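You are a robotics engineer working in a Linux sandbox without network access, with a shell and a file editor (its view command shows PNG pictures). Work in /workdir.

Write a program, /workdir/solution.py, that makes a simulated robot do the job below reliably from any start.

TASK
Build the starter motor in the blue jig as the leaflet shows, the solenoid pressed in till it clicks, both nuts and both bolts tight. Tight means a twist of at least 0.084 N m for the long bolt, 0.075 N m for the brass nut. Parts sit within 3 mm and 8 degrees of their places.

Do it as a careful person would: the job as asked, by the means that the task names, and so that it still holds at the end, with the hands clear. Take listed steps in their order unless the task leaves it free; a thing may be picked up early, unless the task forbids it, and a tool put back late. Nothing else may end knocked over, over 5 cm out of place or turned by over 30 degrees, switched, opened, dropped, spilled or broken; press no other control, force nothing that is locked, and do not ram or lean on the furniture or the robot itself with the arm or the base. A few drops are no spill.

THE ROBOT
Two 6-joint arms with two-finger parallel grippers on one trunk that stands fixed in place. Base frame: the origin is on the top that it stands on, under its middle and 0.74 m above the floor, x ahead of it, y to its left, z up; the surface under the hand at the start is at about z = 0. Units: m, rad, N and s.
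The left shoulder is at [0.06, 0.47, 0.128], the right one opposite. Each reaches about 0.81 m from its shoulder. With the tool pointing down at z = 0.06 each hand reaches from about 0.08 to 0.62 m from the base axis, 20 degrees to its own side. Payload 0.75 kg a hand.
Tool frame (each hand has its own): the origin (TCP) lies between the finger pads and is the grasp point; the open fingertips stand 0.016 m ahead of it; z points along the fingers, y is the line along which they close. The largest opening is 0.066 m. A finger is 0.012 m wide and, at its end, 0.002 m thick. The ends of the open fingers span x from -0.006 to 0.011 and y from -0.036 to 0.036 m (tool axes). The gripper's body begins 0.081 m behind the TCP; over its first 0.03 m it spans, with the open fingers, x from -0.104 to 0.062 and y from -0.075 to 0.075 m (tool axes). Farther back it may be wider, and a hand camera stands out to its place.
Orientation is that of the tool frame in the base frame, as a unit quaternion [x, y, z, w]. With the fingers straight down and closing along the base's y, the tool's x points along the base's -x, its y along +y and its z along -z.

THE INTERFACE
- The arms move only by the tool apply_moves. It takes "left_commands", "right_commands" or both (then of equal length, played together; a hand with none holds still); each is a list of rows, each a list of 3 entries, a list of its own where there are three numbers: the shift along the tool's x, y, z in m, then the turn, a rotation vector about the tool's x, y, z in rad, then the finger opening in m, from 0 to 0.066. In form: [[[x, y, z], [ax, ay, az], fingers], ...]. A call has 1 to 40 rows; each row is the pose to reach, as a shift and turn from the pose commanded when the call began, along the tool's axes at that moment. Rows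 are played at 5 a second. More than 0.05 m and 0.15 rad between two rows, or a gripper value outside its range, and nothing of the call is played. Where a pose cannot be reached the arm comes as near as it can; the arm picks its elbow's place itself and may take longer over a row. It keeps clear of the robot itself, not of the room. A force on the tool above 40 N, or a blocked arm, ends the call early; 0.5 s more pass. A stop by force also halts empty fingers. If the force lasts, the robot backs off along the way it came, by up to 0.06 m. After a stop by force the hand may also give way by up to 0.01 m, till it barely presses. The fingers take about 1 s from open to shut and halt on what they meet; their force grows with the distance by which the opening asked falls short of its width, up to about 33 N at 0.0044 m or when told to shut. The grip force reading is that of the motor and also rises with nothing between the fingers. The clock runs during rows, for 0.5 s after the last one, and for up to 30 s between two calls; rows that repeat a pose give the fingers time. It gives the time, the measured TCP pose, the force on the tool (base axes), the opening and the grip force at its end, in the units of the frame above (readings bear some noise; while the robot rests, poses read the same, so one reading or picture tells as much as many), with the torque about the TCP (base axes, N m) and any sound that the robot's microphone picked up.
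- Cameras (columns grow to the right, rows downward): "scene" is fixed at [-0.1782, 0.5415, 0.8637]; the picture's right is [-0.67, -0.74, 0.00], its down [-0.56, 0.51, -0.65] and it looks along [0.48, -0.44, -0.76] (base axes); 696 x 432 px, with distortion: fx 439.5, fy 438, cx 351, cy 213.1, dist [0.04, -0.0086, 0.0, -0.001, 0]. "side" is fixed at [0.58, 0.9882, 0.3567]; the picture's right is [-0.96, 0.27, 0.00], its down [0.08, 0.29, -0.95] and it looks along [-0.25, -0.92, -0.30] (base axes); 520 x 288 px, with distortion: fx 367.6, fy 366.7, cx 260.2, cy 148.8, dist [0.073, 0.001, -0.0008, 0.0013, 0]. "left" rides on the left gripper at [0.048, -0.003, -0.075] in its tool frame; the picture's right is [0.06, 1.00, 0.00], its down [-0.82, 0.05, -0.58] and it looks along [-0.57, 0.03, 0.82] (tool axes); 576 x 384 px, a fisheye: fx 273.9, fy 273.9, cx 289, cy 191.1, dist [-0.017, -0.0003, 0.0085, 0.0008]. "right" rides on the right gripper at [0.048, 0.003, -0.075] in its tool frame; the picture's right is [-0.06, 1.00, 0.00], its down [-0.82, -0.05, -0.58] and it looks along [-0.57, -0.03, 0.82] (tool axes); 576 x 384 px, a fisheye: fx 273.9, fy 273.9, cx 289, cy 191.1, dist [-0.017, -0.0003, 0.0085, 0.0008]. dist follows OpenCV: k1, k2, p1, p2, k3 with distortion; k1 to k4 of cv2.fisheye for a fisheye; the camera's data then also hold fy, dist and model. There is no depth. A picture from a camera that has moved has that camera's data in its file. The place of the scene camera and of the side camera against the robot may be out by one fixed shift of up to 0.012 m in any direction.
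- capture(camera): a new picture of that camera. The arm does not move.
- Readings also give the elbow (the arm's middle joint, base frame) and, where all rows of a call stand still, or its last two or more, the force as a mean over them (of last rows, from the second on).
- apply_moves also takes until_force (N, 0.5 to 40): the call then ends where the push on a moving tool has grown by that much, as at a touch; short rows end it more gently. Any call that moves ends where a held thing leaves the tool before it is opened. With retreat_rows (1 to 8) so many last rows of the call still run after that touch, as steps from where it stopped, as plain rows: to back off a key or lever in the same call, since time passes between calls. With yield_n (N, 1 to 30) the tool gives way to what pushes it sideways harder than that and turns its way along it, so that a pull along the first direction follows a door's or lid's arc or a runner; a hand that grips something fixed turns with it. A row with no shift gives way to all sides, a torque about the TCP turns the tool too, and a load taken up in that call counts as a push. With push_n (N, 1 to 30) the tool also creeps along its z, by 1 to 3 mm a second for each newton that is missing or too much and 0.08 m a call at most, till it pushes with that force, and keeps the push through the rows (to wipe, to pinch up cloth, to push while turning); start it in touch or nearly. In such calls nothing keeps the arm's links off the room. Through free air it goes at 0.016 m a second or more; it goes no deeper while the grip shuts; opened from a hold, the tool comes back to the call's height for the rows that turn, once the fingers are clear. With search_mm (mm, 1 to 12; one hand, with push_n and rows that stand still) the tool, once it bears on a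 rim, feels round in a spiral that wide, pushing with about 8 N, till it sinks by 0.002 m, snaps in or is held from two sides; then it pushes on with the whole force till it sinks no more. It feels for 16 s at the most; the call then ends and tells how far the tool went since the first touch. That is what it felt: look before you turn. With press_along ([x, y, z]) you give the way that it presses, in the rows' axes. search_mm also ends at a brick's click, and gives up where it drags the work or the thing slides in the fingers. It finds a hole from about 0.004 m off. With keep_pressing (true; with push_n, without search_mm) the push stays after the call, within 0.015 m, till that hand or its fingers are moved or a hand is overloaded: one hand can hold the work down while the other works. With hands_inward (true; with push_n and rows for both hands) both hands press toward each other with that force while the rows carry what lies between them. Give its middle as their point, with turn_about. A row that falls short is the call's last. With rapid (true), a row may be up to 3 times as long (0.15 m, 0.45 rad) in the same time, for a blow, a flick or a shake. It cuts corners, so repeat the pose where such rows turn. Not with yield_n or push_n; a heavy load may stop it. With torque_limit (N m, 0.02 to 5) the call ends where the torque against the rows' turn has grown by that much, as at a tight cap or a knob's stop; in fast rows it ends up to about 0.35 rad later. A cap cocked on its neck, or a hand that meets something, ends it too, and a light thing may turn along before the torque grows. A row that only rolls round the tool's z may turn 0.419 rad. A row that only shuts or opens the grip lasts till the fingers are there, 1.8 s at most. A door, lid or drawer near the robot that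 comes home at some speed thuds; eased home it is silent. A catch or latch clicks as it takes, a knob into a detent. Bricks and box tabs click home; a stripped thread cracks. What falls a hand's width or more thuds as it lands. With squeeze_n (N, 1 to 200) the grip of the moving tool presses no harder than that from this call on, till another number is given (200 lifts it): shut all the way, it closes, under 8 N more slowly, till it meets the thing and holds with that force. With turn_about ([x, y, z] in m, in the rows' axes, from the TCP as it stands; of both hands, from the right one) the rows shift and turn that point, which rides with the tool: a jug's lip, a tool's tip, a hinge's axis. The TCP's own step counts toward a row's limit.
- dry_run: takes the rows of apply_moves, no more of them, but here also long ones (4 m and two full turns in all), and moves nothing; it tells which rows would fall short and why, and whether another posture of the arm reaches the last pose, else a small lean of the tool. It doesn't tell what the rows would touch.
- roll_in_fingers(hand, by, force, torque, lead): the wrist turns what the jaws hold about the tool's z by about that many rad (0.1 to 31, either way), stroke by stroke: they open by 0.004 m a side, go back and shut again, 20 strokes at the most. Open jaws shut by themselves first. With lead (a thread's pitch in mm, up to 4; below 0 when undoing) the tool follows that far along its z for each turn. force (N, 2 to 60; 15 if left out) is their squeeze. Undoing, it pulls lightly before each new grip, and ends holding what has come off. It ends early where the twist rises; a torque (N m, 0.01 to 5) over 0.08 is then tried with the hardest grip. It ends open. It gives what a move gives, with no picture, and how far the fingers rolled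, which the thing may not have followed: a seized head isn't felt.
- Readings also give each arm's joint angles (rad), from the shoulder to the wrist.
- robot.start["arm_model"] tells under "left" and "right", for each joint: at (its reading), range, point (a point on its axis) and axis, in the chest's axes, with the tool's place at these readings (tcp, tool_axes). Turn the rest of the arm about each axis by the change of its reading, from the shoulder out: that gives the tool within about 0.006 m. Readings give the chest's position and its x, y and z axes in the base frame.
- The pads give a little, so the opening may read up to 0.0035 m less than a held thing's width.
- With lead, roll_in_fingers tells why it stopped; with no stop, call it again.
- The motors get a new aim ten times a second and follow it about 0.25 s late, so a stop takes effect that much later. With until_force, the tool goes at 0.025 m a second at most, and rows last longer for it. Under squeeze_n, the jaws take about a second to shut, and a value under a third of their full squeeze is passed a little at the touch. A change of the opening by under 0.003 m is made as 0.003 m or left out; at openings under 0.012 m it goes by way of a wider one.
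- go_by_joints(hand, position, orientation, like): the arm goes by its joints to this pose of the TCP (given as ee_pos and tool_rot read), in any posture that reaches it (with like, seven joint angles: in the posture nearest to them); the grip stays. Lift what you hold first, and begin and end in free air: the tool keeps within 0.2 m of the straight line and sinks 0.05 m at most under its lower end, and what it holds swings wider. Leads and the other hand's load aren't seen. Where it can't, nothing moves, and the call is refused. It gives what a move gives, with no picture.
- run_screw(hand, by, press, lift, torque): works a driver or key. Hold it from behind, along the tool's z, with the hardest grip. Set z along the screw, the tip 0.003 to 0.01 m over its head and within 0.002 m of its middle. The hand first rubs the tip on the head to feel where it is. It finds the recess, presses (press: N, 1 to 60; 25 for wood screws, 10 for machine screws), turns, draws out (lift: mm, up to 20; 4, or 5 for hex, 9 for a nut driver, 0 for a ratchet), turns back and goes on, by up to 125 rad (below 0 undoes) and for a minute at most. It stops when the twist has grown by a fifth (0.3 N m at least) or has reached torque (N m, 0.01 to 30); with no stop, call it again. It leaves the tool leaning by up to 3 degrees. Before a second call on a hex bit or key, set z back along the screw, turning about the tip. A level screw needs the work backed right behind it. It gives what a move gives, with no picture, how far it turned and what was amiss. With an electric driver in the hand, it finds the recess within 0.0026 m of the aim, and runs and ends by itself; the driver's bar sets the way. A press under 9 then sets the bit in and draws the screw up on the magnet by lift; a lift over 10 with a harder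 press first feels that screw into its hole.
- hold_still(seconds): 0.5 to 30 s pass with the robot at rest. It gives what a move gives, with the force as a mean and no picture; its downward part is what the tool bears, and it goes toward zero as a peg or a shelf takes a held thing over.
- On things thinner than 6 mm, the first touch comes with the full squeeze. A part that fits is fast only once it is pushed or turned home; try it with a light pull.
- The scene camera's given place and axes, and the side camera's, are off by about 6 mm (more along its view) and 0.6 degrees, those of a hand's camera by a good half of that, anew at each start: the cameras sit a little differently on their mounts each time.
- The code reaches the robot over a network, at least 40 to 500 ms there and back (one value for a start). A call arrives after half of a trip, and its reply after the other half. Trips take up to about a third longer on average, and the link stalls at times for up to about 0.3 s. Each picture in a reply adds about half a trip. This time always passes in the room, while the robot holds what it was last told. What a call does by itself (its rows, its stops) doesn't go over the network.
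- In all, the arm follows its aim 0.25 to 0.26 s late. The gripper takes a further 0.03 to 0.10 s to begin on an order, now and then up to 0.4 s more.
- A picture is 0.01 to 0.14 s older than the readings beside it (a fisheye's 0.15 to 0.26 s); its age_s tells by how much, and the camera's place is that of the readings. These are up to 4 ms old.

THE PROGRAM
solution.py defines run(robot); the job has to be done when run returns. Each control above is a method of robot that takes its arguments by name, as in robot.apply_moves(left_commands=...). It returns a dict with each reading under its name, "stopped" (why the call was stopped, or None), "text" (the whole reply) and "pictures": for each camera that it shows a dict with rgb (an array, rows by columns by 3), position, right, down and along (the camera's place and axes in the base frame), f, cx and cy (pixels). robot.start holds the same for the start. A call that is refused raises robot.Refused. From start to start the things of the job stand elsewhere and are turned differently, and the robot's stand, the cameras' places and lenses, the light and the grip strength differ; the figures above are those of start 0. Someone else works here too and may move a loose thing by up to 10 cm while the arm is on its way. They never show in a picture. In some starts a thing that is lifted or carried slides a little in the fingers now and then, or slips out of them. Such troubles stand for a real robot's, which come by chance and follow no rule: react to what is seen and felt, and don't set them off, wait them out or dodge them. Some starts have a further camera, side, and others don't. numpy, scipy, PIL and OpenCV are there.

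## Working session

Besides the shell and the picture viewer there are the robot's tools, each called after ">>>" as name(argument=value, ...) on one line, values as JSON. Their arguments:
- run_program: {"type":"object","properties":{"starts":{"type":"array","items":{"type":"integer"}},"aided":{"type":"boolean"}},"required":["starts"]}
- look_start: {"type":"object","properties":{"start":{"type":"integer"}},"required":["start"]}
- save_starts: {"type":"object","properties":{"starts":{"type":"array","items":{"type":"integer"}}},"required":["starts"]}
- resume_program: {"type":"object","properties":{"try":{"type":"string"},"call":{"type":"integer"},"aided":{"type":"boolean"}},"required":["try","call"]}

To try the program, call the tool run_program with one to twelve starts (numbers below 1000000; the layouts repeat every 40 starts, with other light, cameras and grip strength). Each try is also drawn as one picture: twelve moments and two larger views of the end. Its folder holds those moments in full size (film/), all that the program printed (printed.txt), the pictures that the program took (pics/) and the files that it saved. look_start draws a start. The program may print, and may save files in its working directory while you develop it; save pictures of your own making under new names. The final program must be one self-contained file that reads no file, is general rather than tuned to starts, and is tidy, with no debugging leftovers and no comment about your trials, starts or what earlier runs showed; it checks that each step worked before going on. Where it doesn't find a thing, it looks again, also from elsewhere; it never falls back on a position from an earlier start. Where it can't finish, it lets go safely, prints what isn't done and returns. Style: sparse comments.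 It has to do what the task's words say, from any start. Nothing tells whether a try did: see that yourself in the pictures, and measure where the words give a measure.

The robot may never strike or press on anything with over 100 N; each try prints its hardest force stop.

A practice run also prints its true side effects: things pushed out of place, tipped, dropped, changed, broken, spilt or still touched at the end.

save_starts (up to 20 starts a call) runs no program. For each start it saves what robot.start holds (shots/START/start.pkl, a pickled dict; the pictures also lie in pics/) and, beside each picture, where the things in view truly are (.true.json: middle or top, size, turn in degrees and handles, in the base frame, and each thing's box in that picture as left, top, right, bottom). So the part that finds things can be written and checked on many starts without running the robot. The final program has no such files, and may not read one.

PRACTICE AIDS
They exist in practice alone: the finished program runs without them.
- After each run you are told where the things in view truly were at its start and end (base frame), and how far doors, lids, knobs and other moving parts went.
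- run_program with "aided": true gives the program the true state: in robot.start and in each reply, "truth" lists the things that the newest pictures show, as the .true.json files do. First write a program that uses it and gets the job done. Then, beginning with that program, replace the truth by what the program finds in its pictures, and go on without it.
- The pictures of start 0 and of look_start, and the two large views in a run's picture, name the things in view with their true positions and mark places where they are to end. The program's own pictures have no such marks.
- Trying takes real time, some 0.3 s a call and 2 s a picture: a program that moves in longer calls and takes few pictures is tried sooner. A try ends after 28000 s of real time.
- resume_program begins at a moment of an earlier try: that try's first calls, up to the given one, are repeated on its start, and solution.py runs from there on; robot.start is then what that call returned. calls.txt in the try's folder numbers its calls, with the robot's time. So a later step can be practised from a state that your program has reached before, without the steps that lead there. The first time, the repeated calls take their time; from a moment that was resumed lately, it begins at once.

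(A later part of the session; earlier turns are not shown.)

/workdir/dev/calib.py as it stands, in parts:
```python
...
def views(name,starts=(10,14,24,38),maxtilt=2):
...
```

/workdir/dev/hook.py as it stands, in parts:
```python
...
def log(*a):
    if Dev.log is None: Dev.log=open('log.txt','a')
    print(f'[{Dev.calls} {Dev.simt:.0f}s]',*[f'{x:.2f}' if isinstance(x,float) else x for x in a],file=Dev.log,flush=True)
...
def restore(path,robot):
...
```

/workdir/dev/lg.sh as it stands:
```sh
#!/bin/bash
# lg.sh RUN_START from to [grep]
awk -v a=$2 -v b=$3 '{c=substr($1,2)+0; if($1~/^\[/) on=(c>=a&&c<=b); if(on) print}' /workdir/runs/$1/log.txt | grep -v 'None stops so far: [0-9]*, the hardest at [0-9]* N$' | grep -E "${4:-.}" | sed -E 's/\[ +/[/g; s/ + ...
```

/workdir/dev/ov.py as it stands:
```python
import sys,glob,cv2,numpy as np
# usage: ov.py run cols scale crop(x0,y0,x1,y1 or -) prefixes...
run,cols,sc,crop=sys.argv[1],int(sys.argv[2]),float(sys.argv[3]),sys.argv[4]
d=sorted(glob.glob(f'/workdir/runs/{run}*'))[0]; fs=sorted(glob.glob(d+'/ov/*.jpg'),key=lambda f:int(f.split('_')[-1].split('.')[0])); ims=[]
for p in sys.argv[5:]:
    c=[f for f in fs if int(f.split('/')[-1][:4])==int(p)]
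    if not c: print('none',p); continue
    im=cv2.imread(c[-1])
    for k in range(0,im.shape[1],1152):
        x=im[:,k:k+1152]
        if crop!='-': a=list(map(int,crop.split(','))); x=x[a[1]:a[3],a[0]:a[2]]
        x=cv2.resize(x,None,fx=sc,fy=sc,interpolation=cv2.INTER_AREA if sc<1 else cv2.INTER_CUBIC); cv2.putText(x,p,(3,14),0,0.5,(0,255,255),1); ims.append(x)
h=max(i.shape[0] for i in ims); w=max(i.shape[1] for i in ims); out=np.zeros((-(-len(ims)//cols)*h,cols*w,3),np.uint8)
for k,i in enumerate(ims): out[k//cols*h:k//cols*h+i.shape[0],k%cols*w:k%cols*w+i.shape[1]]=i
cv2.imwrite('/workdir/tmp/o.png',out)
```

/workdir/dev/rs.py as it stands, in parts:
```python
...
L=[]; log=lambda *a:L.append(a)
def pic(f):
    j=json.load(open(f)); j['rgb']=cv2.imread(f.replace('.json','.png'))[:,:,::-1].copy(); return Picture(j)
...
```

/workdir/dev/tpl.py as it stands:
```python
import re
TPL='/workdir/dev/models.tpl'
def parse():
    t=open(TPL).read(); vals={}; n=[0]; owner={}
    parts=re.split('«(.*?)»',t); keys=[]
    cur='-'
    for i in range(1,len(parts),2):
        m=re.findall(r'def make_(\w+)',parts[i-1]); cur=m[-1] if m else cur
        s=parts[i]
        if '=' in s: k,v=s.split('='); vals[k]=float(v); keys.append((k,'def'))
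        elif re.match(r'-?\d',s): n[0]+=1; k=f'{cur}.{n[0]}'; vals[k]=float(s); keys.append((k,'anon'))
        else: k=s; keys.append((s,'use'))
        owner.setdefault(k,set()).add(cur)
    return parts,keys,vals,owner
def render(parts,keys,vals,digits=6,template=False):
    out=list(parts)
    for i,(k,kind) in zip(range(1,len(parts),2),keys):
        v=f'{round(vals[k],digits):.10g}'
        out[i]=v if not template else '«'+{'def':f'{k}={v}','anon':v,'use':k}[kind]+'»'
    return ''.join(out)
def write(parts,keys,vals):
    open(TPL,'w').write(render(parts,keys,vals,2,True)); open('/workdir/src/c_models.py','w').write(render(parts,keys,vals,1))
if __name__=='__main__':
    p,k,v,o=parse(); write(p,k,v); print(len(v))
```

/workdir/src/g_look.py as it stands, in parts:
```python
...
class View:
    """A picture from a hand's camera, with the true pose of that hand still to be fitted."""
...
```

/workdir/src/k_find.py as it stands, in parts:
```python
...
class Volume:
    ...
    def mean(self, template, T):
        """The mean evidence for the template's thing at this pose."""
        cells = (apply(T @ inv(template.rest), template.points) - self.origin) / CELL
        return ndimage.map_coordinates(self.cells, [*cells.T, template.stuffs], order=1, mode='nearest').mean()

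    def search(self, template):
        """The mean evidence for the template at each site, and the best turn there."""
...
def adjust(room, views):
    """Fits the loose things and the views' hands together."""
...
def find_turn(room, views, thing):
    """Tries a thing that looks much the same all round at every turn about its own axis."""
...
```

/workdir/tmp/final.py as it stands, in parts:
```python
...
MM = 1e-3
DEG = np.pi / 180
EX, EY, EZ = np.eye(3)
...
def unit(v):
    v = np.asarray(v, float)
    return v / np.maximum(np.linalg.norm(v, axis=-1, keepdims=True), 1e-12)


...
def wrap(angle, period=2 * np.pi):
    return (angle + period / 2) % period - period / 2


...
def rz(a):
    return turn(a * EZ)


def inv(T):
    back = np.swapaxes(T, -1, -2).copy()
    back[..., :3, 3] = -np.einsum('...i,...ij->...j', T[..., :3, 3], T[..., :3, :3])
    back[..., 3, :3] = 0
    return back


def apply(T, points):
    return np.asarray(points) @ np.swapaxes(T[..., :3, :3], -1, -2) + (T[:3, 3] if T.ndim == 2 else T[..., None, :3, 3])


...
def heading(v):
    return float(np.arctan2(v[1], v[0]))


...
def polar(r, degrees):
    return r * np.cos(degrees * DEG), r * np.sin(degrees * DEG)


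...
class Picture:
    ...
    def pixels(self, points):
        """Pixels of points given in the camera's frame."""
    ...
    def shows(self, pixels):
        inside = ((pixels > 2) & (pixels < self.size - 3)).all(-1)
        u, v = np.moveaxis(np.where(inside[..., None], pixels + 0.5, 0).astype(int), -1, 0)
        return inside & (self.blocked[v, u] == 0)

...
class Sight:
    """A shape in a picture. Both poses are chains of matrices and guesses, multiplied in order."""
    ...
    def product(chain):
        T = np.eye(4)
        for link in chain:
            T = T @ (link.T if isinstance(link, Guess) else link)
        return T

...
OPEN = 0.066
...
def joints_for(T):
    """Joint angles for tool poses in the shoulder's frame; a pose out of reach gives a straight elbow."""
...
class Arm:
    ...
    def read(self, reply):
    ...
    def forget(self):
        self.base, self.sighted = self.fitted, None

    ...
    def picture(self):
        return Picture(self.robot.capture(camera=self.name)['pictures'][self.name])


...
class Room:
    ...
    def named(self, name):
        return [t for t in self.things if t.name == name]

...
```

```bash
cd /workdir; W=150 dev/lg.sh 064_start195 1042 1323 | grep -v "route\|study\|lower\|held" | head -90
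```

```text
[1042 1902s] TRUTH [('new solenoid', [0.275, -0.144, 0.153], -92.0, 0)]
[1042 1902s] CHECKPOINT place cover rss 355 1042 real 1857 wait 1527 cpu 173
[1048 1913s] turn cover [134 134 66 70 63 66 61 64 67 61 80 137 136 137 67 64 64 60 65 69 72 65 85 133]
[1048 1913s] notch 0.05 -0.13
[1048 1913s] examine cover 2 [-0.5 0.4 1.4 -1. 0.3 179.8] 0.64 0.65
[1048 1913s] plan right [np.int64(6), np.int64(4)] True -0.63 -0.20 [0. 20.]
[1051 1923s] locate cover [-0.9 0.8 -0.2] [-0.2 -0.6 -0.3] tool [-0.1 -0.1 -0.8 -0.2 0. 0. ] 0.68
[1053 1926s] locate cover [-0.1 -0.2 0. ] [-0.2 -0.1 0.1] tool [-0.1 0. 0.1 -0. -0. 0. ] 0.66
[1056 1931s] at grasp [-0.4 0.3 0.7 -0.2 -0.1 0.3] [0.3 -0.2 2.5]
[1059 1935s] gap 19.20 20.20 31.80 [0.3 0.8 1.3 -0. 0.2 0.5]
[1061 1937s] insert -0.05 [0. 6.]
[1066 1948s] over cover [-0. -0.1 0.4 -0.2 0.1 0.1] 0.54 0.58 [('est-true', array([1.2, -0.6, 0.6]), 0, 0.5)]
[1066 1948s] gate [-0.4 0.3 4.8] [-0.5 -0.2 0.3]
[1073 1957s] over cover [0.2 0. 0.1 0. -0.9 -0.3] 0.51 0.47 [('est-true', array([1.2, 0.3, 1. ]), 0, 1.3)]
[1073 1957s] gate [1. 0.5 0.2] [0.1 -1.3 -0.3]
[1080 1966s] over cover [0.2 -0.1 -0. 0. -0.6 -0.1] 0.49 0.57 [('est-true', array([1. , 0.5, 0.8]), 1, 0.5)]
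[1080 1966s] gate [-0.4 0.2 0.1] [-0. -0.5 -0. ]
[1081 1970s] caught 14.86 [0. 0.]
[1084 1971s] over cover [0.3 0. 0.1 -0.1 -0.4 -0. ] 0.49 0.57 [('est-true', array([0.6, 0.1, 0.4]), 1, 0.0)]
[1084 1971s] gate [-0.2 -0.2 1.8] [0. -0. 0.3]
[1089 1980s] caught 14.36 [0. 0.]
[1094 1987s] caught 14.00 [0.3 -0.8]
[1098 1993s] caught 12.60 [0.6 0.6]
[1103 2000s] over cover [0.6 -0. 0.3 0.2 -1.1 0. ] 0.49 0.57 0.51 [('est-true', array([1.1, 0.3, 1.3]), 0, 1.2)]
[1103 2000s] gate [0.9 0.2 2. ] [-0.3 -1.1 0.1]
[1108 2008s] caught 14.90 [-0.9 -0.1]
[1114 2016s] caught 13.92 [-0.4 -1. ]
[1119 2023s] caught 14.85 [-0.1 1. ]
[1124 2035s] over cover [0.2 -0.3 0.4 -0.4 -0.3 -0.4] 0.48 0.52 0.55 [('est-true', array([-0.4, 0. , 1.9]), 1, 0.9)]
[1124 2035s] gate [-1. -0.4 2.3] [-0.7 -0.6 -0.3]
[1133 2048s] caught 15.73 [0.8 -0.5]
[1140 2057s] caught 15.45 [1.1 0.5]
[1145 2064s] caught 14.46 [-0.9 0.4]
[1150 2075s] over cover [0.3 0.1 0. 0.3 -0.6 -0.6] 0.48 0.54 0.47 [('est-true', array([-0.1, -0.1, 1.1]), 2, 0.9)]
[1150 2075s] gate [-0.8 -0.7 0.9] [0.5 -0.8 -0.7]
[1155 2082s] caught 16.40 [-0.3 -1.2]
[1159 2088s] caught 15.89 [0.5 1.1]
[1164 2095s] TROUBLE in insert the cover doesn't go in
[1165 2097s] insert -0.00 [0. 6.]
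[1168 2098s] over cover [-0.4 0.2 -0.5 0.3 1.2 -0.2] 0.55 0.55 [('est-true', array([0.1, 0.6, 0.6]), 1, 0.7)]
[1168 2098s] gate [0. 0.5 5.9] [0.3 0.6 -0. ]
[1173 2105s] over cover [0.1 -0.2 0. -0.3 -0.3 0. ] 0.52 0.50 [('est-true', array([0.7, 0.6, 1.1]), 1, 0.7)]
[1173 2105s] gate [-0.5 -0.3 -0.6] [-0.4 -0.6 -0.1]
[1178 2112s] over cover [0.1 -0.1 0.1 -0.1 -0.3 0. ] 0.49 0.46 [('est-true', array([0.9, 0.1, 0.6]), 1, 0.4)]
[1178 2112s] gate [-0.2 -0. -0.1] [-0.3 -0.3 0. ]
[1179 2115s] caught 15.37 [0. 0.]
[1182 2117s] over cover [-0. 0.1 -0.1 0.2 0.2 -0.2] 0.48 0.47 [('est-true', array([0.7, 0.4, 1. ]), 2, 0.1)]
[1182 2117s] gate [0.4 -1. 0.9] [0.1 0.1 -0.1]
[1188 2127s] caught 15.35 [0. 0.]
[1192 2133s] caught 14.19 [0.6 0.3]
[1198 2141s] caught 14.45 [-0.1 -0.8]
[1203 2151s] over cover [0.2 -0.2 0.4 -0.1 -0.3 -0.2] 0.49 0.45 0.49 [('est-true', array([-0.1, -0.1, 1. ]), 1, 0.6)]
[1203 2151s] gate [1.1 -0.7 1.9] [0.4 -0.5 -0.6]
[1211 2163s] caught 15.56 [-0.8 0.6]
[1218 2172s] caught 15.23 [-1. -0.3]
[1222 2178s] caught 15.37 [0.3 0.9]
[1227 2189s] over cover [-0. 0.2 -0.1 0.5 0. -0.8] 0.50 0.44 0.45 [('est-true', array([-0.5, -0.5, 0.4]), 2, 0.6)]
[1227 2189s] gate [-0.8 -0.3 0.3] [-0.2 0.6 -0.6]
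[1234 2200s] caught 14.55 [0.8 -0.6]
[1239 2206s] caught 15.06 [-0.1 -1.2]
[1246 2216s] caught 14.23 [-0.7 1. ]
[1251 2227s] over cover [0.2 -0. 0.3 0.1 -0.5 -0.6] 0.51 0.49 0.50 [('est-true', array([-0.6, 0.4, 1.9]), 1, 0.5)]
[1251 2227s] gate [-1.4 -0.5 1. ] [-0. -0.5 -0.5]
[1257 2236s] caught 15.47 [1.3 0.1]
[1264 2246s] caught 16.12 [-1.2 -0.4]
[1266 2249s] TROUBLE in insert the cover doesn't go in
[1267 2252s] rest -2.07 [490.8 -423.7 -0. -0. -0. -90. ] -0.00 34
[1274 2294s] pressed [1.5 0.2 0.5] [-1.4 0.4 10.1] 19.40
[1278 2299s] locate cover [-0.2 -0.5 -0. ] [0. -0.1 0.2] tool [-0.1 0.3 0. -0. 0. 0. ] 0.68
[1284 2313s] turn cover [112 112 50 48 47 45 48 45 48 48 59 120 120 120 47 46 40 40 36 41 38 42 49 112]
[1284 2313s] notch 1.17 -2.46
[1284 2313s] examine cover 2 [0.7 1.1 0.2 -1. -0.6 179.5] 0.60 0.81
[1284 2313s] plan right [np.int64(0), np.int64(6)] True -0.95 -0.20 [0. 20.]
[1287 2323s] locate cover [-0.6 -0.8 0.2] [0.8 -0.1 0.3] tool [-0.3 -0.1 1.1 -0. 0.2 -0. ] 0.73
[1289 2325s] locate cover [-0. 0.2 -0.1] [-0. 0.1 0. ] tool [0.1 -0. -0.2 0. 0. 0. ] 0.69
[1291 2330s] at grasp [0.5 -0.2 -0.5 0.2 0. -0. ] [2.1 0.1 -3.6]
[1294 2334s] gap 18.90 20.20 32.20 [0.8 -1.2 -2.1 0.5 0.3 -0.1]
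[1296 2336s] insert -0.38 [0. 6.]
[1301 2346s] over cover [0.2 -0. -0.1 -0.2 -0.1 -0.1] 0.72 0.55 [('est-true', array([-2.1, -1.6, -0.4]), 0, 0.6)]
[1301 2346s] gate [1.4 -1.7 5.9] [0.6 0.2 0.2]
[1308 2355s] over cover [0. -0. 0.2 -0. -0.1 0.1] 0.72 0.57 [('est-true', array([-0.7, 0. , 0.5]), 0, 0.4)]
[1308 2355s] gate [-1.1 1.5 1.8] [-0.1 -0.4 0.5]
[1314 2363s] over cover [0.1 0. -0. 0.1 -0.1 0. ] 0.70 0.60 [('est-true', array([-0.2, 0.2, 0.4]), 0, 0.4)]
[1314 2363s] gate [-0.2 1. -0.3] [0.1 -0.4 -0.2]
[1318 2371s] pressed [-0.2 0.3 0.5] [4.6 6.8 5.8] 18.90
[1318 2371s] down [-0.3 -0.2 0.5 0.4 0.7 -0.1]
[1323 2375s] inspect cover [0.5 -0.3 1. -0. -1.1 -0. ] 0.59 0.61
[1323 2375s] TRUTH [('nose casting', [0.274, -0.095, 0.079], -90.0, 0), ('brush cover', [0.275, -0.081, 0.22], -90.0, 0)]
[1323 2375s] CHECKPOINT place bolt rss 355 1323 real 2433 wait 1985 cpu 268
[1323 2375s] plan right [np.int64(0), np.int64(2)] True -0.60 -0.60 [0. 20.]
```

```bash
cd /workdir; grep " notch " runs/05[3-9]*/log.txt runs/06*/log.txt | sed 's/runs.//; s/.log.txt:/ /' | awk '{d=$5-$6; printf "%s %s %s %.2f | ", $1,$5,$6,(d<0?-d:d)}'; echo; grep " turn cover" runs/064_start195/log.txt; python3 dev/ov.py 064_start195 2 1 300,50,850,500 1048 1284
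```

```text
062_start182 0.57 -2.40 2.97 | 062_start185 -0.77 -4.61 3.84 | 062_start186 0.04 -2.65 2.69 | 062_start189 0.06 -1.31 1.37 | 062_start190 0.62 -2.45 3.07 | 062_start191 0.86 -2.59 3.45 | 062_start192 1.02 2.51 1.49 | 062_start192 0.05 0.00 0.05 | 062_start192 3.84 1.20 2.64 | 062_start192 3.62 1.41 2.21 | 062_start192 1.43 3.57 2.14 | 062_start192 3.52 1.31 2.21 | 062_start192 1.04 4.10 3.06 | 062_start192 0.91 4.04 3.13 | 062_start192 3.47 1.29 2.18 | 062_start193 0.74 -2.65 3.39 | 062_start194 0.06 -1.68 1.74 | 064_start185 0.19 -4.17 4.36 | 064_start194 0.02 -1.75 1.77 | 064_start195 0.05 -0.13 0.18 | 064_start195 1.17 -2.46 3.63 | 064_start196 0.74 -2.06 2.80 | 064_start198 1.23 -3.20 4.43 | 064_start199 -0.04 -2.10 2.06 | 064_start203 0.00 -2.59 2.59 | 064_start215 1.08 -2.62 3.70 | 064_start220 0.13 -1.98 2.11 | 
[91 180s] turn cover [ 92  92  53  43  44  46  47  52  50  44  63 104 104 104  57  44  54  53  52  49  43  43  58  92]
[1048 1913s] turn cover [134 134  66  70  63  66  61  64  67  61  80 137 136 137  67  64  64  60  65  69  72  65  85 133]
[1284 2313s] turn cover [112 112  50  48  47  45  48  45  48  48  59 120 120 120  47  46  40  40  36  41  38  42  49 112]
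```

View /workdir/tmp/o.png

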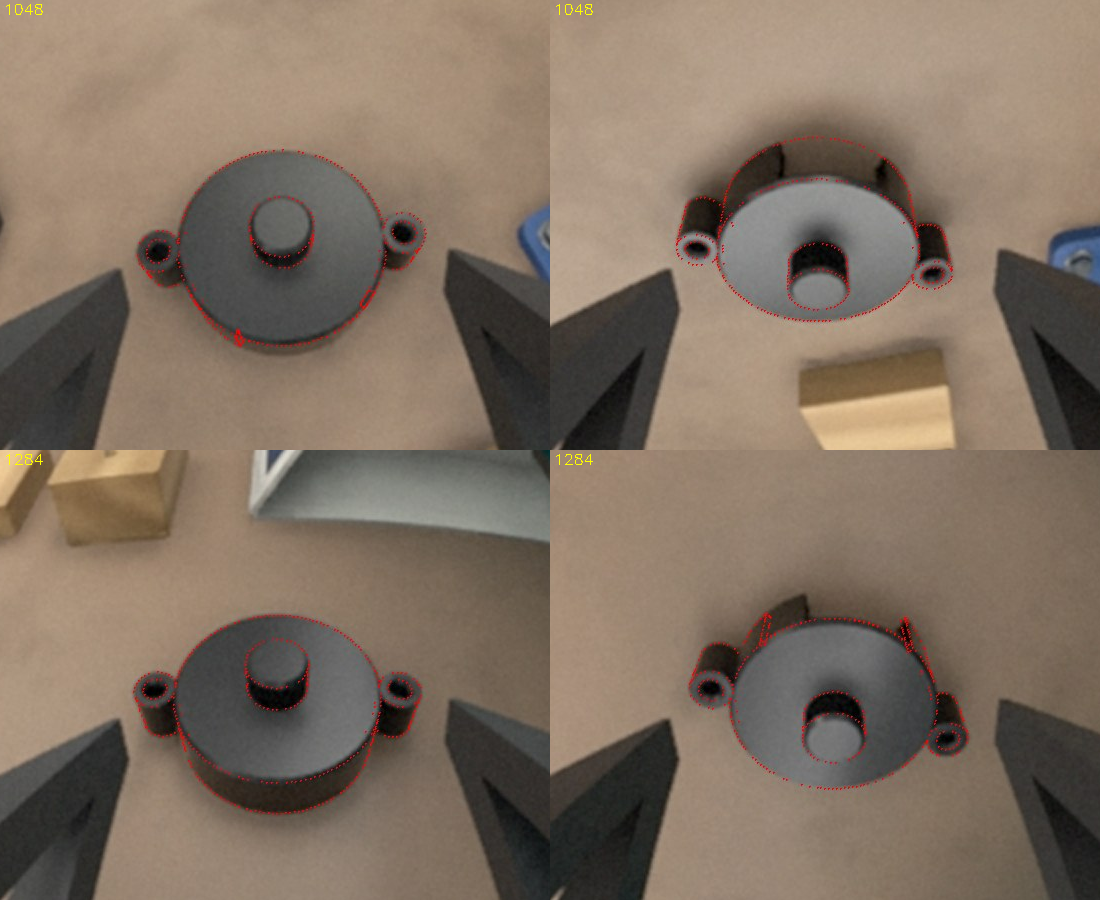

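```bash
cd /workdir; sed -n '/def make_cover/,/^def make_[a-z]*(/p' src/c_models.py; sed -n '/^class Turned/,/^class Prism/p' src/b_solid.py | head -60; python3 - <<'EOF'
import glob,re,cv2,numpy as np
ims=[]
for d in sorted(glob.glob('/workdir/runs/06[24]*')):
    m=re.search(r'\[(\d+) \d+s\] notch',open(d+'/log.txt').read())
    if not m: continue
    fs=sorted(glob.glob(d+f'/ov/{int(m.group(1)):04d}_*.jpg'),key=lambda f:int(f.split('_')[-1].split('.')[0]))
    im=cv2.imread(fs[-1])
    for k in range(0,im.shape[1],1152):
        x=im[130:430,k+410:k+750].copy(); cv2.putText(x,d[-12:],(3,14),0,0.45,(0,255,255),1); ims.append(x)
ims=ims[:30]; ims+=[ims[0]*0]*(-len(ims)%6)
cv2.imwrite('/workdir/tmp/o.png',np.vstack([np.hstack(ims[i:i+6]) for i in range(0,len(ims),6)]))
EOF
```

```text
def make_cover():
    notch = (-30, 55.9)
    return Shape([
        tube(DARK, 35.4, 0, 22.9, 33.3), prism(CUT, [(0, 0), *[polar(60, a) for a in notch]], 0, 22.9),
        *[block(DARK, 33.3, 35.4, 0, side, 0, 22.9, degrees=a) for a, side in zip(notch, (-0.8, 0.8))],
        Turned(DARK, [(0, 22.9), (35.4, 22.9), (35.4, 23.2), (10.1, 25.6), (10.1, 37.5), (0, 37.5)]),
        *[tube(DARK, 7.4, 5.3, 24.5, 4.2, at) for at in EARS]], 1.5, 0.7)


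def make_nut():
class Turned:
    """An outline of (radius, height) pairs, anticlockwise, spun about an upright axis."""

    def __init__(self, stuff, outline, at=(0, 0)):
        self.stuff, self.outline, self.at = stuff, np.array(outline, float), np.array(at, float)
        r, low, high = self.outline[:, 0].max(), self.outline[:, 1].min(), self.outline[:, 1].max()
        self.box = np.array([[*(self.at - r), low], [*(self.at + r), high]])

    def holds(self, x, y, z):
        r, inside = np.hypot(x - self.at[0], y - self.at[1]), False
        for (r0, z0), (r1, z1) in zip(self.outline, np.roll(self.outline, -1, 0)):
            if z0 != z1 and r0 + r1 > 0:
                inside = inside ^ (((z0 > z) != (z1 > z)) & (r < r0 + (z - z0) * (r1 - r0) / (z1 - z0)))
        return inside

    def edges(self, step):
        ends = np.roll(self.outline, -1, 0)
        normals = unit((ends - self.outline)[:, ::-1] * [1, -1])

        def spun(rz_pair, angle):
            return np.c_[rz_pair[0] * np.cos(angle), rz_pair[0] * np.sin(angle), np.full(len(angle), rz_pair[1])]

        centre = np.r_[self.at, 0]
        for k, (a, b) in enumerate(zip(self.outline, ends)):
            if a[0] > 0:
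                t = np.linspace(0, 2 * np.pi, max(14, int(2 * np.pi * a[0] / step)), endpoint=False)
                yield spun(a, t) + centre, spun((1, 0), t + np.pi / 2), spun(normals[k - 1], t), spun(normals[k], t)
            if normals[k, 0] > 0.3 and norm(b - a) > 1.6:
                t = np.linspace(0, 2 * np.pi, 40, endpoint=False)
                for p in spaced(a, b, step):
                    yield (spun(p, t) + centre, spun(unit(b - a), t),
                           spun(normals[k], t - t[1] / 2), spun(normals[k], t + t[1] / 2))


class Convex:
    """The convex hull of some corners."""

    def __init__(self, stuff, corners):
        self.stuff, self.hull = stuff, ConvexHull(corners)
        self.planes = np.unique(self.hull.equations.round(6), axis=0)
        self.box = np.array([self.hull.min_bound, self.hull.max_bound])

    def holds(self, x, y, z):
        inside = True
        for a, b, c, d in sorted(self.planes, key=lambda plane: abs(plane[2])):
            inside = inside & (a * x + b * y + d + (c * z if c else 0) < 0)
        return inside

    def edges(self, step):
        hull = self.hull
        for i, others in enumerate(hull.neighbors):
            for k, j in enumerate(others):
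                n1, n2 = hull.equations[i, :3], hull.equations[j, :3]
                if i < j and n1 @ n2 < 0.9999:
                    a, b = hull.points[np.delete(hull.simplices[i], k)]
                    p = spaced(a, b, step)
                    yield p, *(np.tile(v, (len(p), 1)) for v in (unit(b - a), n1, n2))


def tube(stuff, outer, z0, z1, inner=0, at=(0, 0)):
```

View /workdir/tmp/o.png

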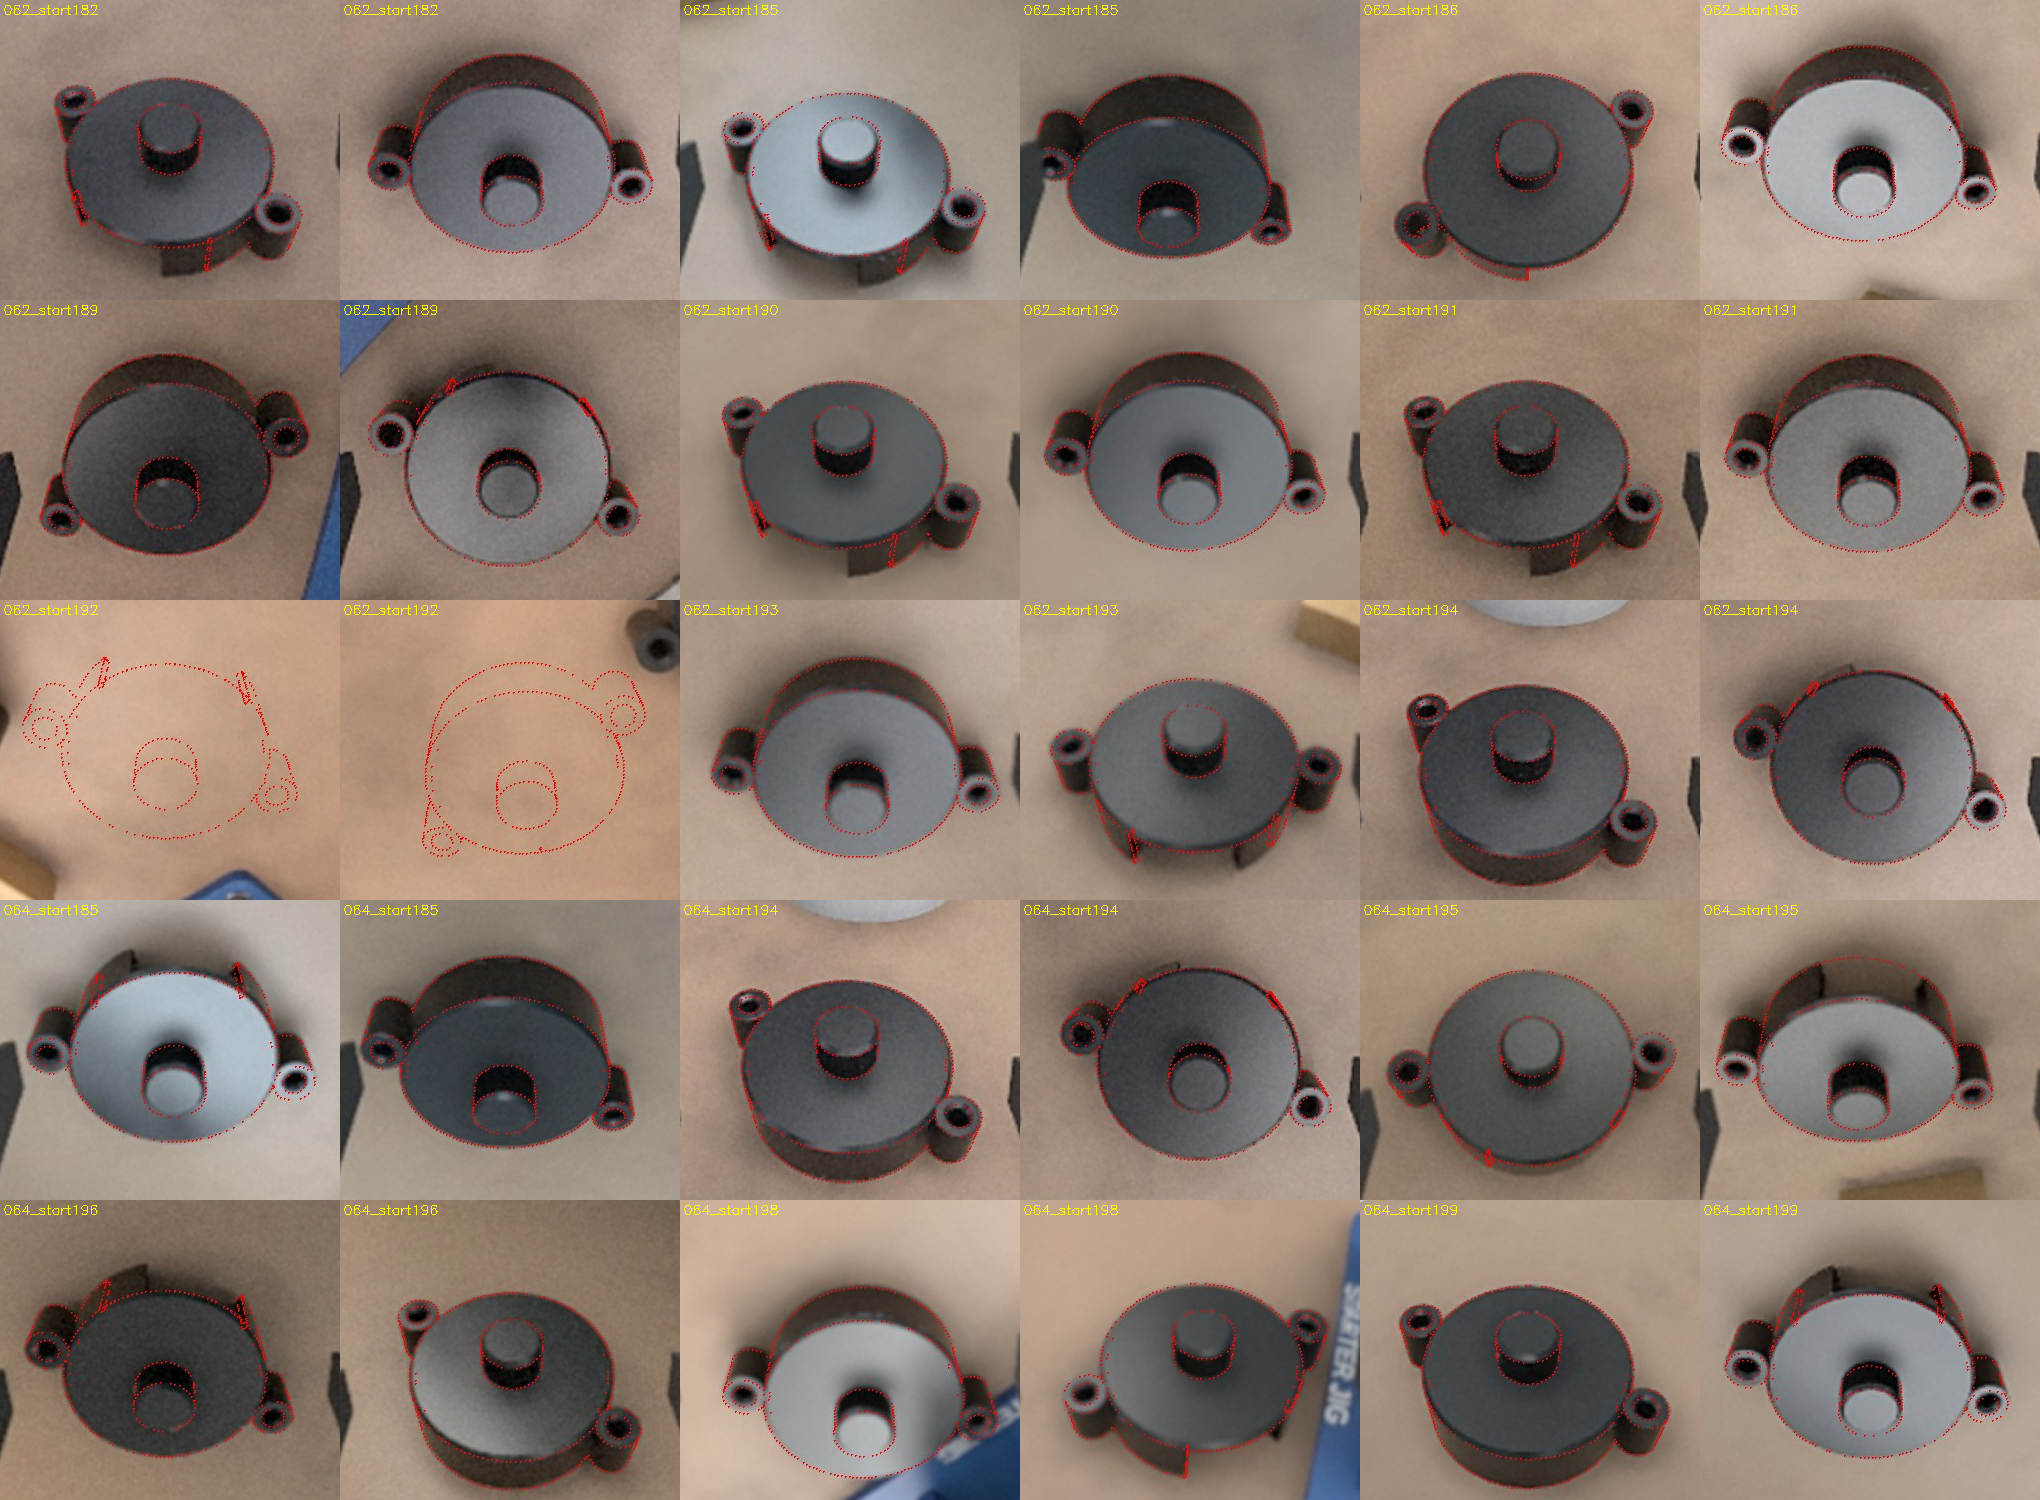

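```bash
cd /workdir; grep -n "notch" dev/models.tpl; sed -i 's/^    notch = (.*$/    notch = (-30, 30)/' dev/models.tpl; python3 dev/tpl.py; diff src/c_models.py tmp/src_bak11/c_models.py; cat > dev/nt.py <<'EOF'
import sys; sys.argv=sys.argv[:1]
exec(open('/workdir/dev/rs.py').read())
def views_at(d,room,call,n):
    caps=[int(l.split()[0]) for l in open(d+'/calls.txt') if 'capture' in l]
    fs=[f for f in sorted(glob.glob(d+'/pics/*.json'),key=lambda f:int(f.split('/')[-1].split('_')[0])) if '/000_' not in f]
    k=sum(c<=call for c in caps); views=[]
    for arm in room.arms: arm.forget(); arm.q=np.array([-0.2*arm.side,-0.45,1.9,0,1.3,0]); arm.gap=OPEN
    for f in fs[k-n:k]:
        arm=room.arms['right' in f]; P=pic(f)
        M=np.eye(4); M[:3,3]=(0.048,-0.003*arm.side,-0.075); M[:3,:3]=Rotation.from_matrix(np.array([[0.06*arm.side,1,0],[-0.82,0.05*arm.side,-0.58],[-0.57,0.03*arm.side,0.82]]).T).as_matrix()
        was=arm.q; arm.q=joints_for(inv(arm.shoulder)@P.given@inv(M)); arm.picture=lambda P=P:P
        views.append(View(arm)); arm.q=was; del arm.picture
    return views
out=[]
for d in sorted(glob.glob('/workdir/runs/06[24]*')):
    txt=open(d+'/log.txt').read(); m=re.search(r'CHECKPOINT place cover rss \d+ (\d+).*\n\[(\d+) \d+s\] turn cover',txt)
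    if not m or '192' in d: continue
    job=restore(f'{d}/state_{m.group(1)}.pkl',None); room=job.room; th=room.named('cover')[0]; views=views_at(d,room,int(m.group(2)),2)
    yaw=[eval(l)['yaw'] for l in open(d+'/met.txt') if 'brush cover' in l][0]
    adjust(room,views); L.clear(); find_turn(room,views,th)
    if np.cos(heading(th.T[:3,0])-yaw*DEG)<0: th.T=th.T@rz(np.pi); wrong=True
    else: wrong=False
    rows=[]
    for T in (th.T,th.T@rz(np.pi)):
        out_=np.array([(*polar(1,a),0) for a in range(-60,61,5)]); points=MM*np.array([out_*r+z*EZ for r,z in ((35.4,4),(35.4,8),(35.4,12),(42,0),(46,0))])
        for view in views:
            M=inv(Sight.product(view.camera))@T; pixels=view.picture.pixels(apply(M,points))
            tone=np.log(cv2.remap(view.picture.rgb,pixels.astype('f4'),None,cv2.INTER_LINEAR).mean(-1)+6)
            facing=np.maximum((unit(inv(M)[:3,3]-points[0])*out_).sum(-1),0)*view.picture.shows(pixels).all(0)
            rows.append((tone,facing))
    out.append((d[-12:],rows)); print(d[-12:],'edges wrong' if wrong else 'edges ok',L[-1][2][[0,12]],round(wrap(heading(th.T[:3,0])-yaw*DEG,2*np.pi)/DEG))
    for i,(tone,facing) in enumerate(rows):
        if facing[12]>0.1: print('   ','notch' if i<2 else 'wall ',f'facing {facing[12]:.2f}','centre-flank',f'{tone[:2,8:17].mean()-tone[:2,[2,3,4,20,21,22]].mean():.2f}','centre-bench',f'{tone[:2,8:17].mean()-tone[3:,8:17].mean():.2f}')
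pickle.dump(out,open('/workdir/tmp/notch.pkl','wb'))
EOF
python3 dev/nt.py
```

```text
122:    notch = («na=-30.02», «nb=55.87»)
124:        tube(DARK, «v0=35.42», 0, «v1=22.85», 33.3), prism(CUT, [(0, 0), *[polar(60, a) for a in notch]], 0, «v1»),
125:        *[block(DARK, 33.3, «v0», 0, side, 0, «v1», degrees=a) for a, side in zip(notch, (-0.8, 0.8))],
212
122c122
<     notch = (-30, 30)
---
>     notch = (-30, 55.9)
062_start182 edges ok [143 119] -1
    notch facing 0.30 centre-flank 0.74 centre-bench -0.31
    wall  facing 0.39 centre-flank -0.36 centre-bench -1.32
062_start185 edges ok [117 139] 1
    notch facing 0.38 centre-flank 0.15 centre-bench -0.69
    wall  facing 0.50 centre-flank -0.42 centre-bench -1.44
062_start186 edges ok [123 142] 1
    notch facing 0.10 centre-flank 0.62 centre-bench -0.15
    wall  facing 0.39 centre-flank -0.42 centre-bench -1.21
062_start189 edges ok [158 137] -1
    notch facing 0.13 centre-flank 0.68 centre-bench -0.27
    wall  facing 0.34 centre-flank -0.36 centre-bench -1.27
062_start190 edges ok [144 112] 1
    notch facing 0.33 centre-flank 0.47 centre-bench -0.35
    wall  facing 0.37 centre-flank -0.50 centre-bench -1.29
062_start191 edges ok [150 122] 0
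    notch facing 0.33 centre-flank 0.55 centre-bench -0.29
    wall  facing 0.37 centre-flank -0.38 centre-bench -1.29
062_start193 edges ok [108 104] 1
    notch facing 0.38 centre-flank 0.40 centre-bench -0.45
    wall  facing 0.41 centre-flank -0.44 centre-bench -1.28
062_start194 edges ok [173 157] 0
    notch facing 0.12 centre-flank 0.57 centre-bench -0.29
    wall  facing 0.28 centre-flank -0.11 centre-bench -1.01
064_start185 edges ok [142 120] 3
    notch facing 0.40 centre-flank 0.33 centre-bench -0.55
    wall  facing 0.48 centre-flank -0.43 centre-bench -1.39
064_start194 edges ok [173 155] 0
    notch facing 0.11 centre-flank 0.62 centre-bench -0.29
    wall  facing 0.29 centre-flank -0.10 centre-bench -0.98
064_start195 edges ok [133 129] 0
    notch facing 0.56 centre-flank 0.46 centre-bench -0.55
    wall  facing 0.13 centre-flank -0.16 centre-bench -0.57
064_start196 edges ok [132 123] 0
    notch facing 0.37 centre-flank 0.45 centre-bench -0.39
    wall  facing 0.28 centre-flank -0.15 centre-bench -1.17
064_start198 edges ok [109  96] 1
    notch facing 0.33 centre-flank 0.62 centre-bench -0.23
    wall  facing 0.44 centre-flank -0.41 centre-bench -1.36
064_start199 edges ok [138 123] 0
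    notch facing 0.43 centre-flank 0.35 centre-bench -0.56
    wall  facing 0.33 centre-flank -0.33 centre-bench -1.14
064_start203 edges ok [121 133] 0
    wall  facing 0.39 centre-flank -0.42 centre-bench -1.27
064_start215 edges ok [131 120] 0
    notch facing 0.50 centre-flank 0.68 centre-bench -0.36
    wall  facing 0.40 centre-flank -0.45 centre-bench -1.37
064_start220 edges ok [141 124] 0
    notch facing 0.12 centre-flank 0.33 centre-bench -0.26
    wall  facing 0.32 centre-flank -0.24 centre-bench -1.05
```

```bash
cd /workdir; wc -l src/*; grep -n "NOTCH\|openness" src/*.py dev/nt.py; cat dev/nt.py
```

```text
   110 src/a_geom.py
   208 src/b_solid.py
   167 src/c_models.py
   254 src/d_vision.py
   283 src/e_arm.py
   270 src/f_room.py
   181 src/g_look.py
   276 src/h_plan.py
   386 src/i_skills.py
   163 src/j_screws.py
   317 src/k_find.py
   126 src/k_survey.py
   179 src/l_job.py
  2920 total
src/k_find.py:282:TURNED, NOTCH = ('carrier', 'solenoid', 'cover'), 13
src/k_find.py:297:def openness(views, T):
src/k_find.py:299:    out, total = np.array([(*polar(1, NOTCH + a), 0) for a in range(-30, 31, 5)]), 0
src/k_survey.py:110:    for angle in (NOTCH, NOTCH + 180) if notched else (-50, 50):
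src/k_survey.py:119:            log('notch', openness(views, thing.T), openness(views, thing.T @ rz(np.pi)))
src/k_survey.py:120:            thing.T = max((thing.T, thing.T @ rz(np.pi)), key=lambda T: openness(views, T))
import sys; sys.argv=sys.argv[:1]
exec(open('/workdir/dev/rs.py').read())
def views_at(d,room,call,n):
    caps=[int(l.split()[0]) for l in open(d+'/calls.txt') if 'capture' in l]
    fs=[f for f in sorted(glob.glob(d+'/pics/*.json'),key=lambda f:int(f.split('/')[-1].split('_')[0])) if '/000_' not in f]
    k=sum(c<=call for c in caps); views=[]
    for arm in room.arms: arm.forget(); arm.q=np.array([-0.2*arm.side,-0.45,1.9,0,1.3,0]); arm.gap=OPEN
    for f in fs[k-n:k]:
        arm=room.arms['right' in f]; P=pic(f)
        M=np.eye(4); M[:3,3]=(0.048,-0.003*arm.side,-0.075); M[:3,:3]=Rotation.from_matrix(np.array([[0.06*arm.side,1,0],[-0.82,0.05*arm.side,-0.58],[-0.57,0.03*arm.side,0.82]]).T).as_matrix()
        was=arm.q; arm.q=joints_for(inv(arm.shoulder)@P.given@inv(M)); arm.picture=lambda P=P:P
        views.append(View(arm)); arm.q=was; del arm.picture
    return views
out=[]
for d in sorted(glob.glob('/workdir/runs/06[24]*')):
    txt=open(d+'/log.txt').read(); m=re.search(r'CHECKPOINT place cover rss \d+ (\d+).*\n\[(\d+) \d+s\] turn cover',txt)
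    if not m or '192' in d: continue
    job=restore(f'{d}/state_{m.group(1)}.pkl',None); room=job.room; th=room.named('cover')[0]; views=views_at(d,room,int(m.group(2)),2)
    yaw=[eval(l)['yaw'] for l in open(d+'/met.txt') if 'brush cover' in l][0]
    adjust(room,views); L.clear(); find_turn(room,views,th)
    if np.cos(heading(th.T[:3,0])-yaw*DEG)<0: th.T=th.T@rz(np.pi); wrong=True
    else: wrong=False
    rows=[]
    for T in (th.T,th.T@rz(np.pi)):
        out_=np.array([(*polar(1,a),0) for a in range(-60,61,5)]); points=MM*np.array([out_*r+z*EZ for r,z in ((35.4,4),(35.4,8),(35.4,12),(42,0),(46,0))])
        for view in views:
            M=inv(Sight.product(view.camera))@T; pixels=view.picture.pixels(apply(M,points))
            tone=np.log(cv2.remap(view.picture.rgb,pixels.astype('f4'),None,cv2.INTER_LINEAR).mean(-1)+6)
            facing=np.maximum((unit(inv(M)[:3,3]-points[0])*out_).sum(-1),0)*view.picture.shows(pixels).all(0)
            rows.append((tone,facing))
    out.append((d[-12:],rows)); print(d[-12:],'edges wrong' if wrong else 'edges ok',L[-1][2][[0,12]],round(wrap(heading(th.T[:3,0])-yaw*DEG,2*np.pi)/DEG))
    for i,(tone,facing) in enumerate(rows):
        if facing[12]>0.1: print('   ','notch' if i<2 else 'wall ',f'facing {facing[12]:.2f}','centre-flank',f'{tone[:2,8:17].mean()-tone[:2,[2,3,4,20,21,22]].mean():.2f}','centre-bench',f'{tone[:2,8:17].mean()-tone[3:,8:17].mean():.2f}')
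pickle.dump(out,open('/workdir/tmp/notch.pkl','wb'))
```

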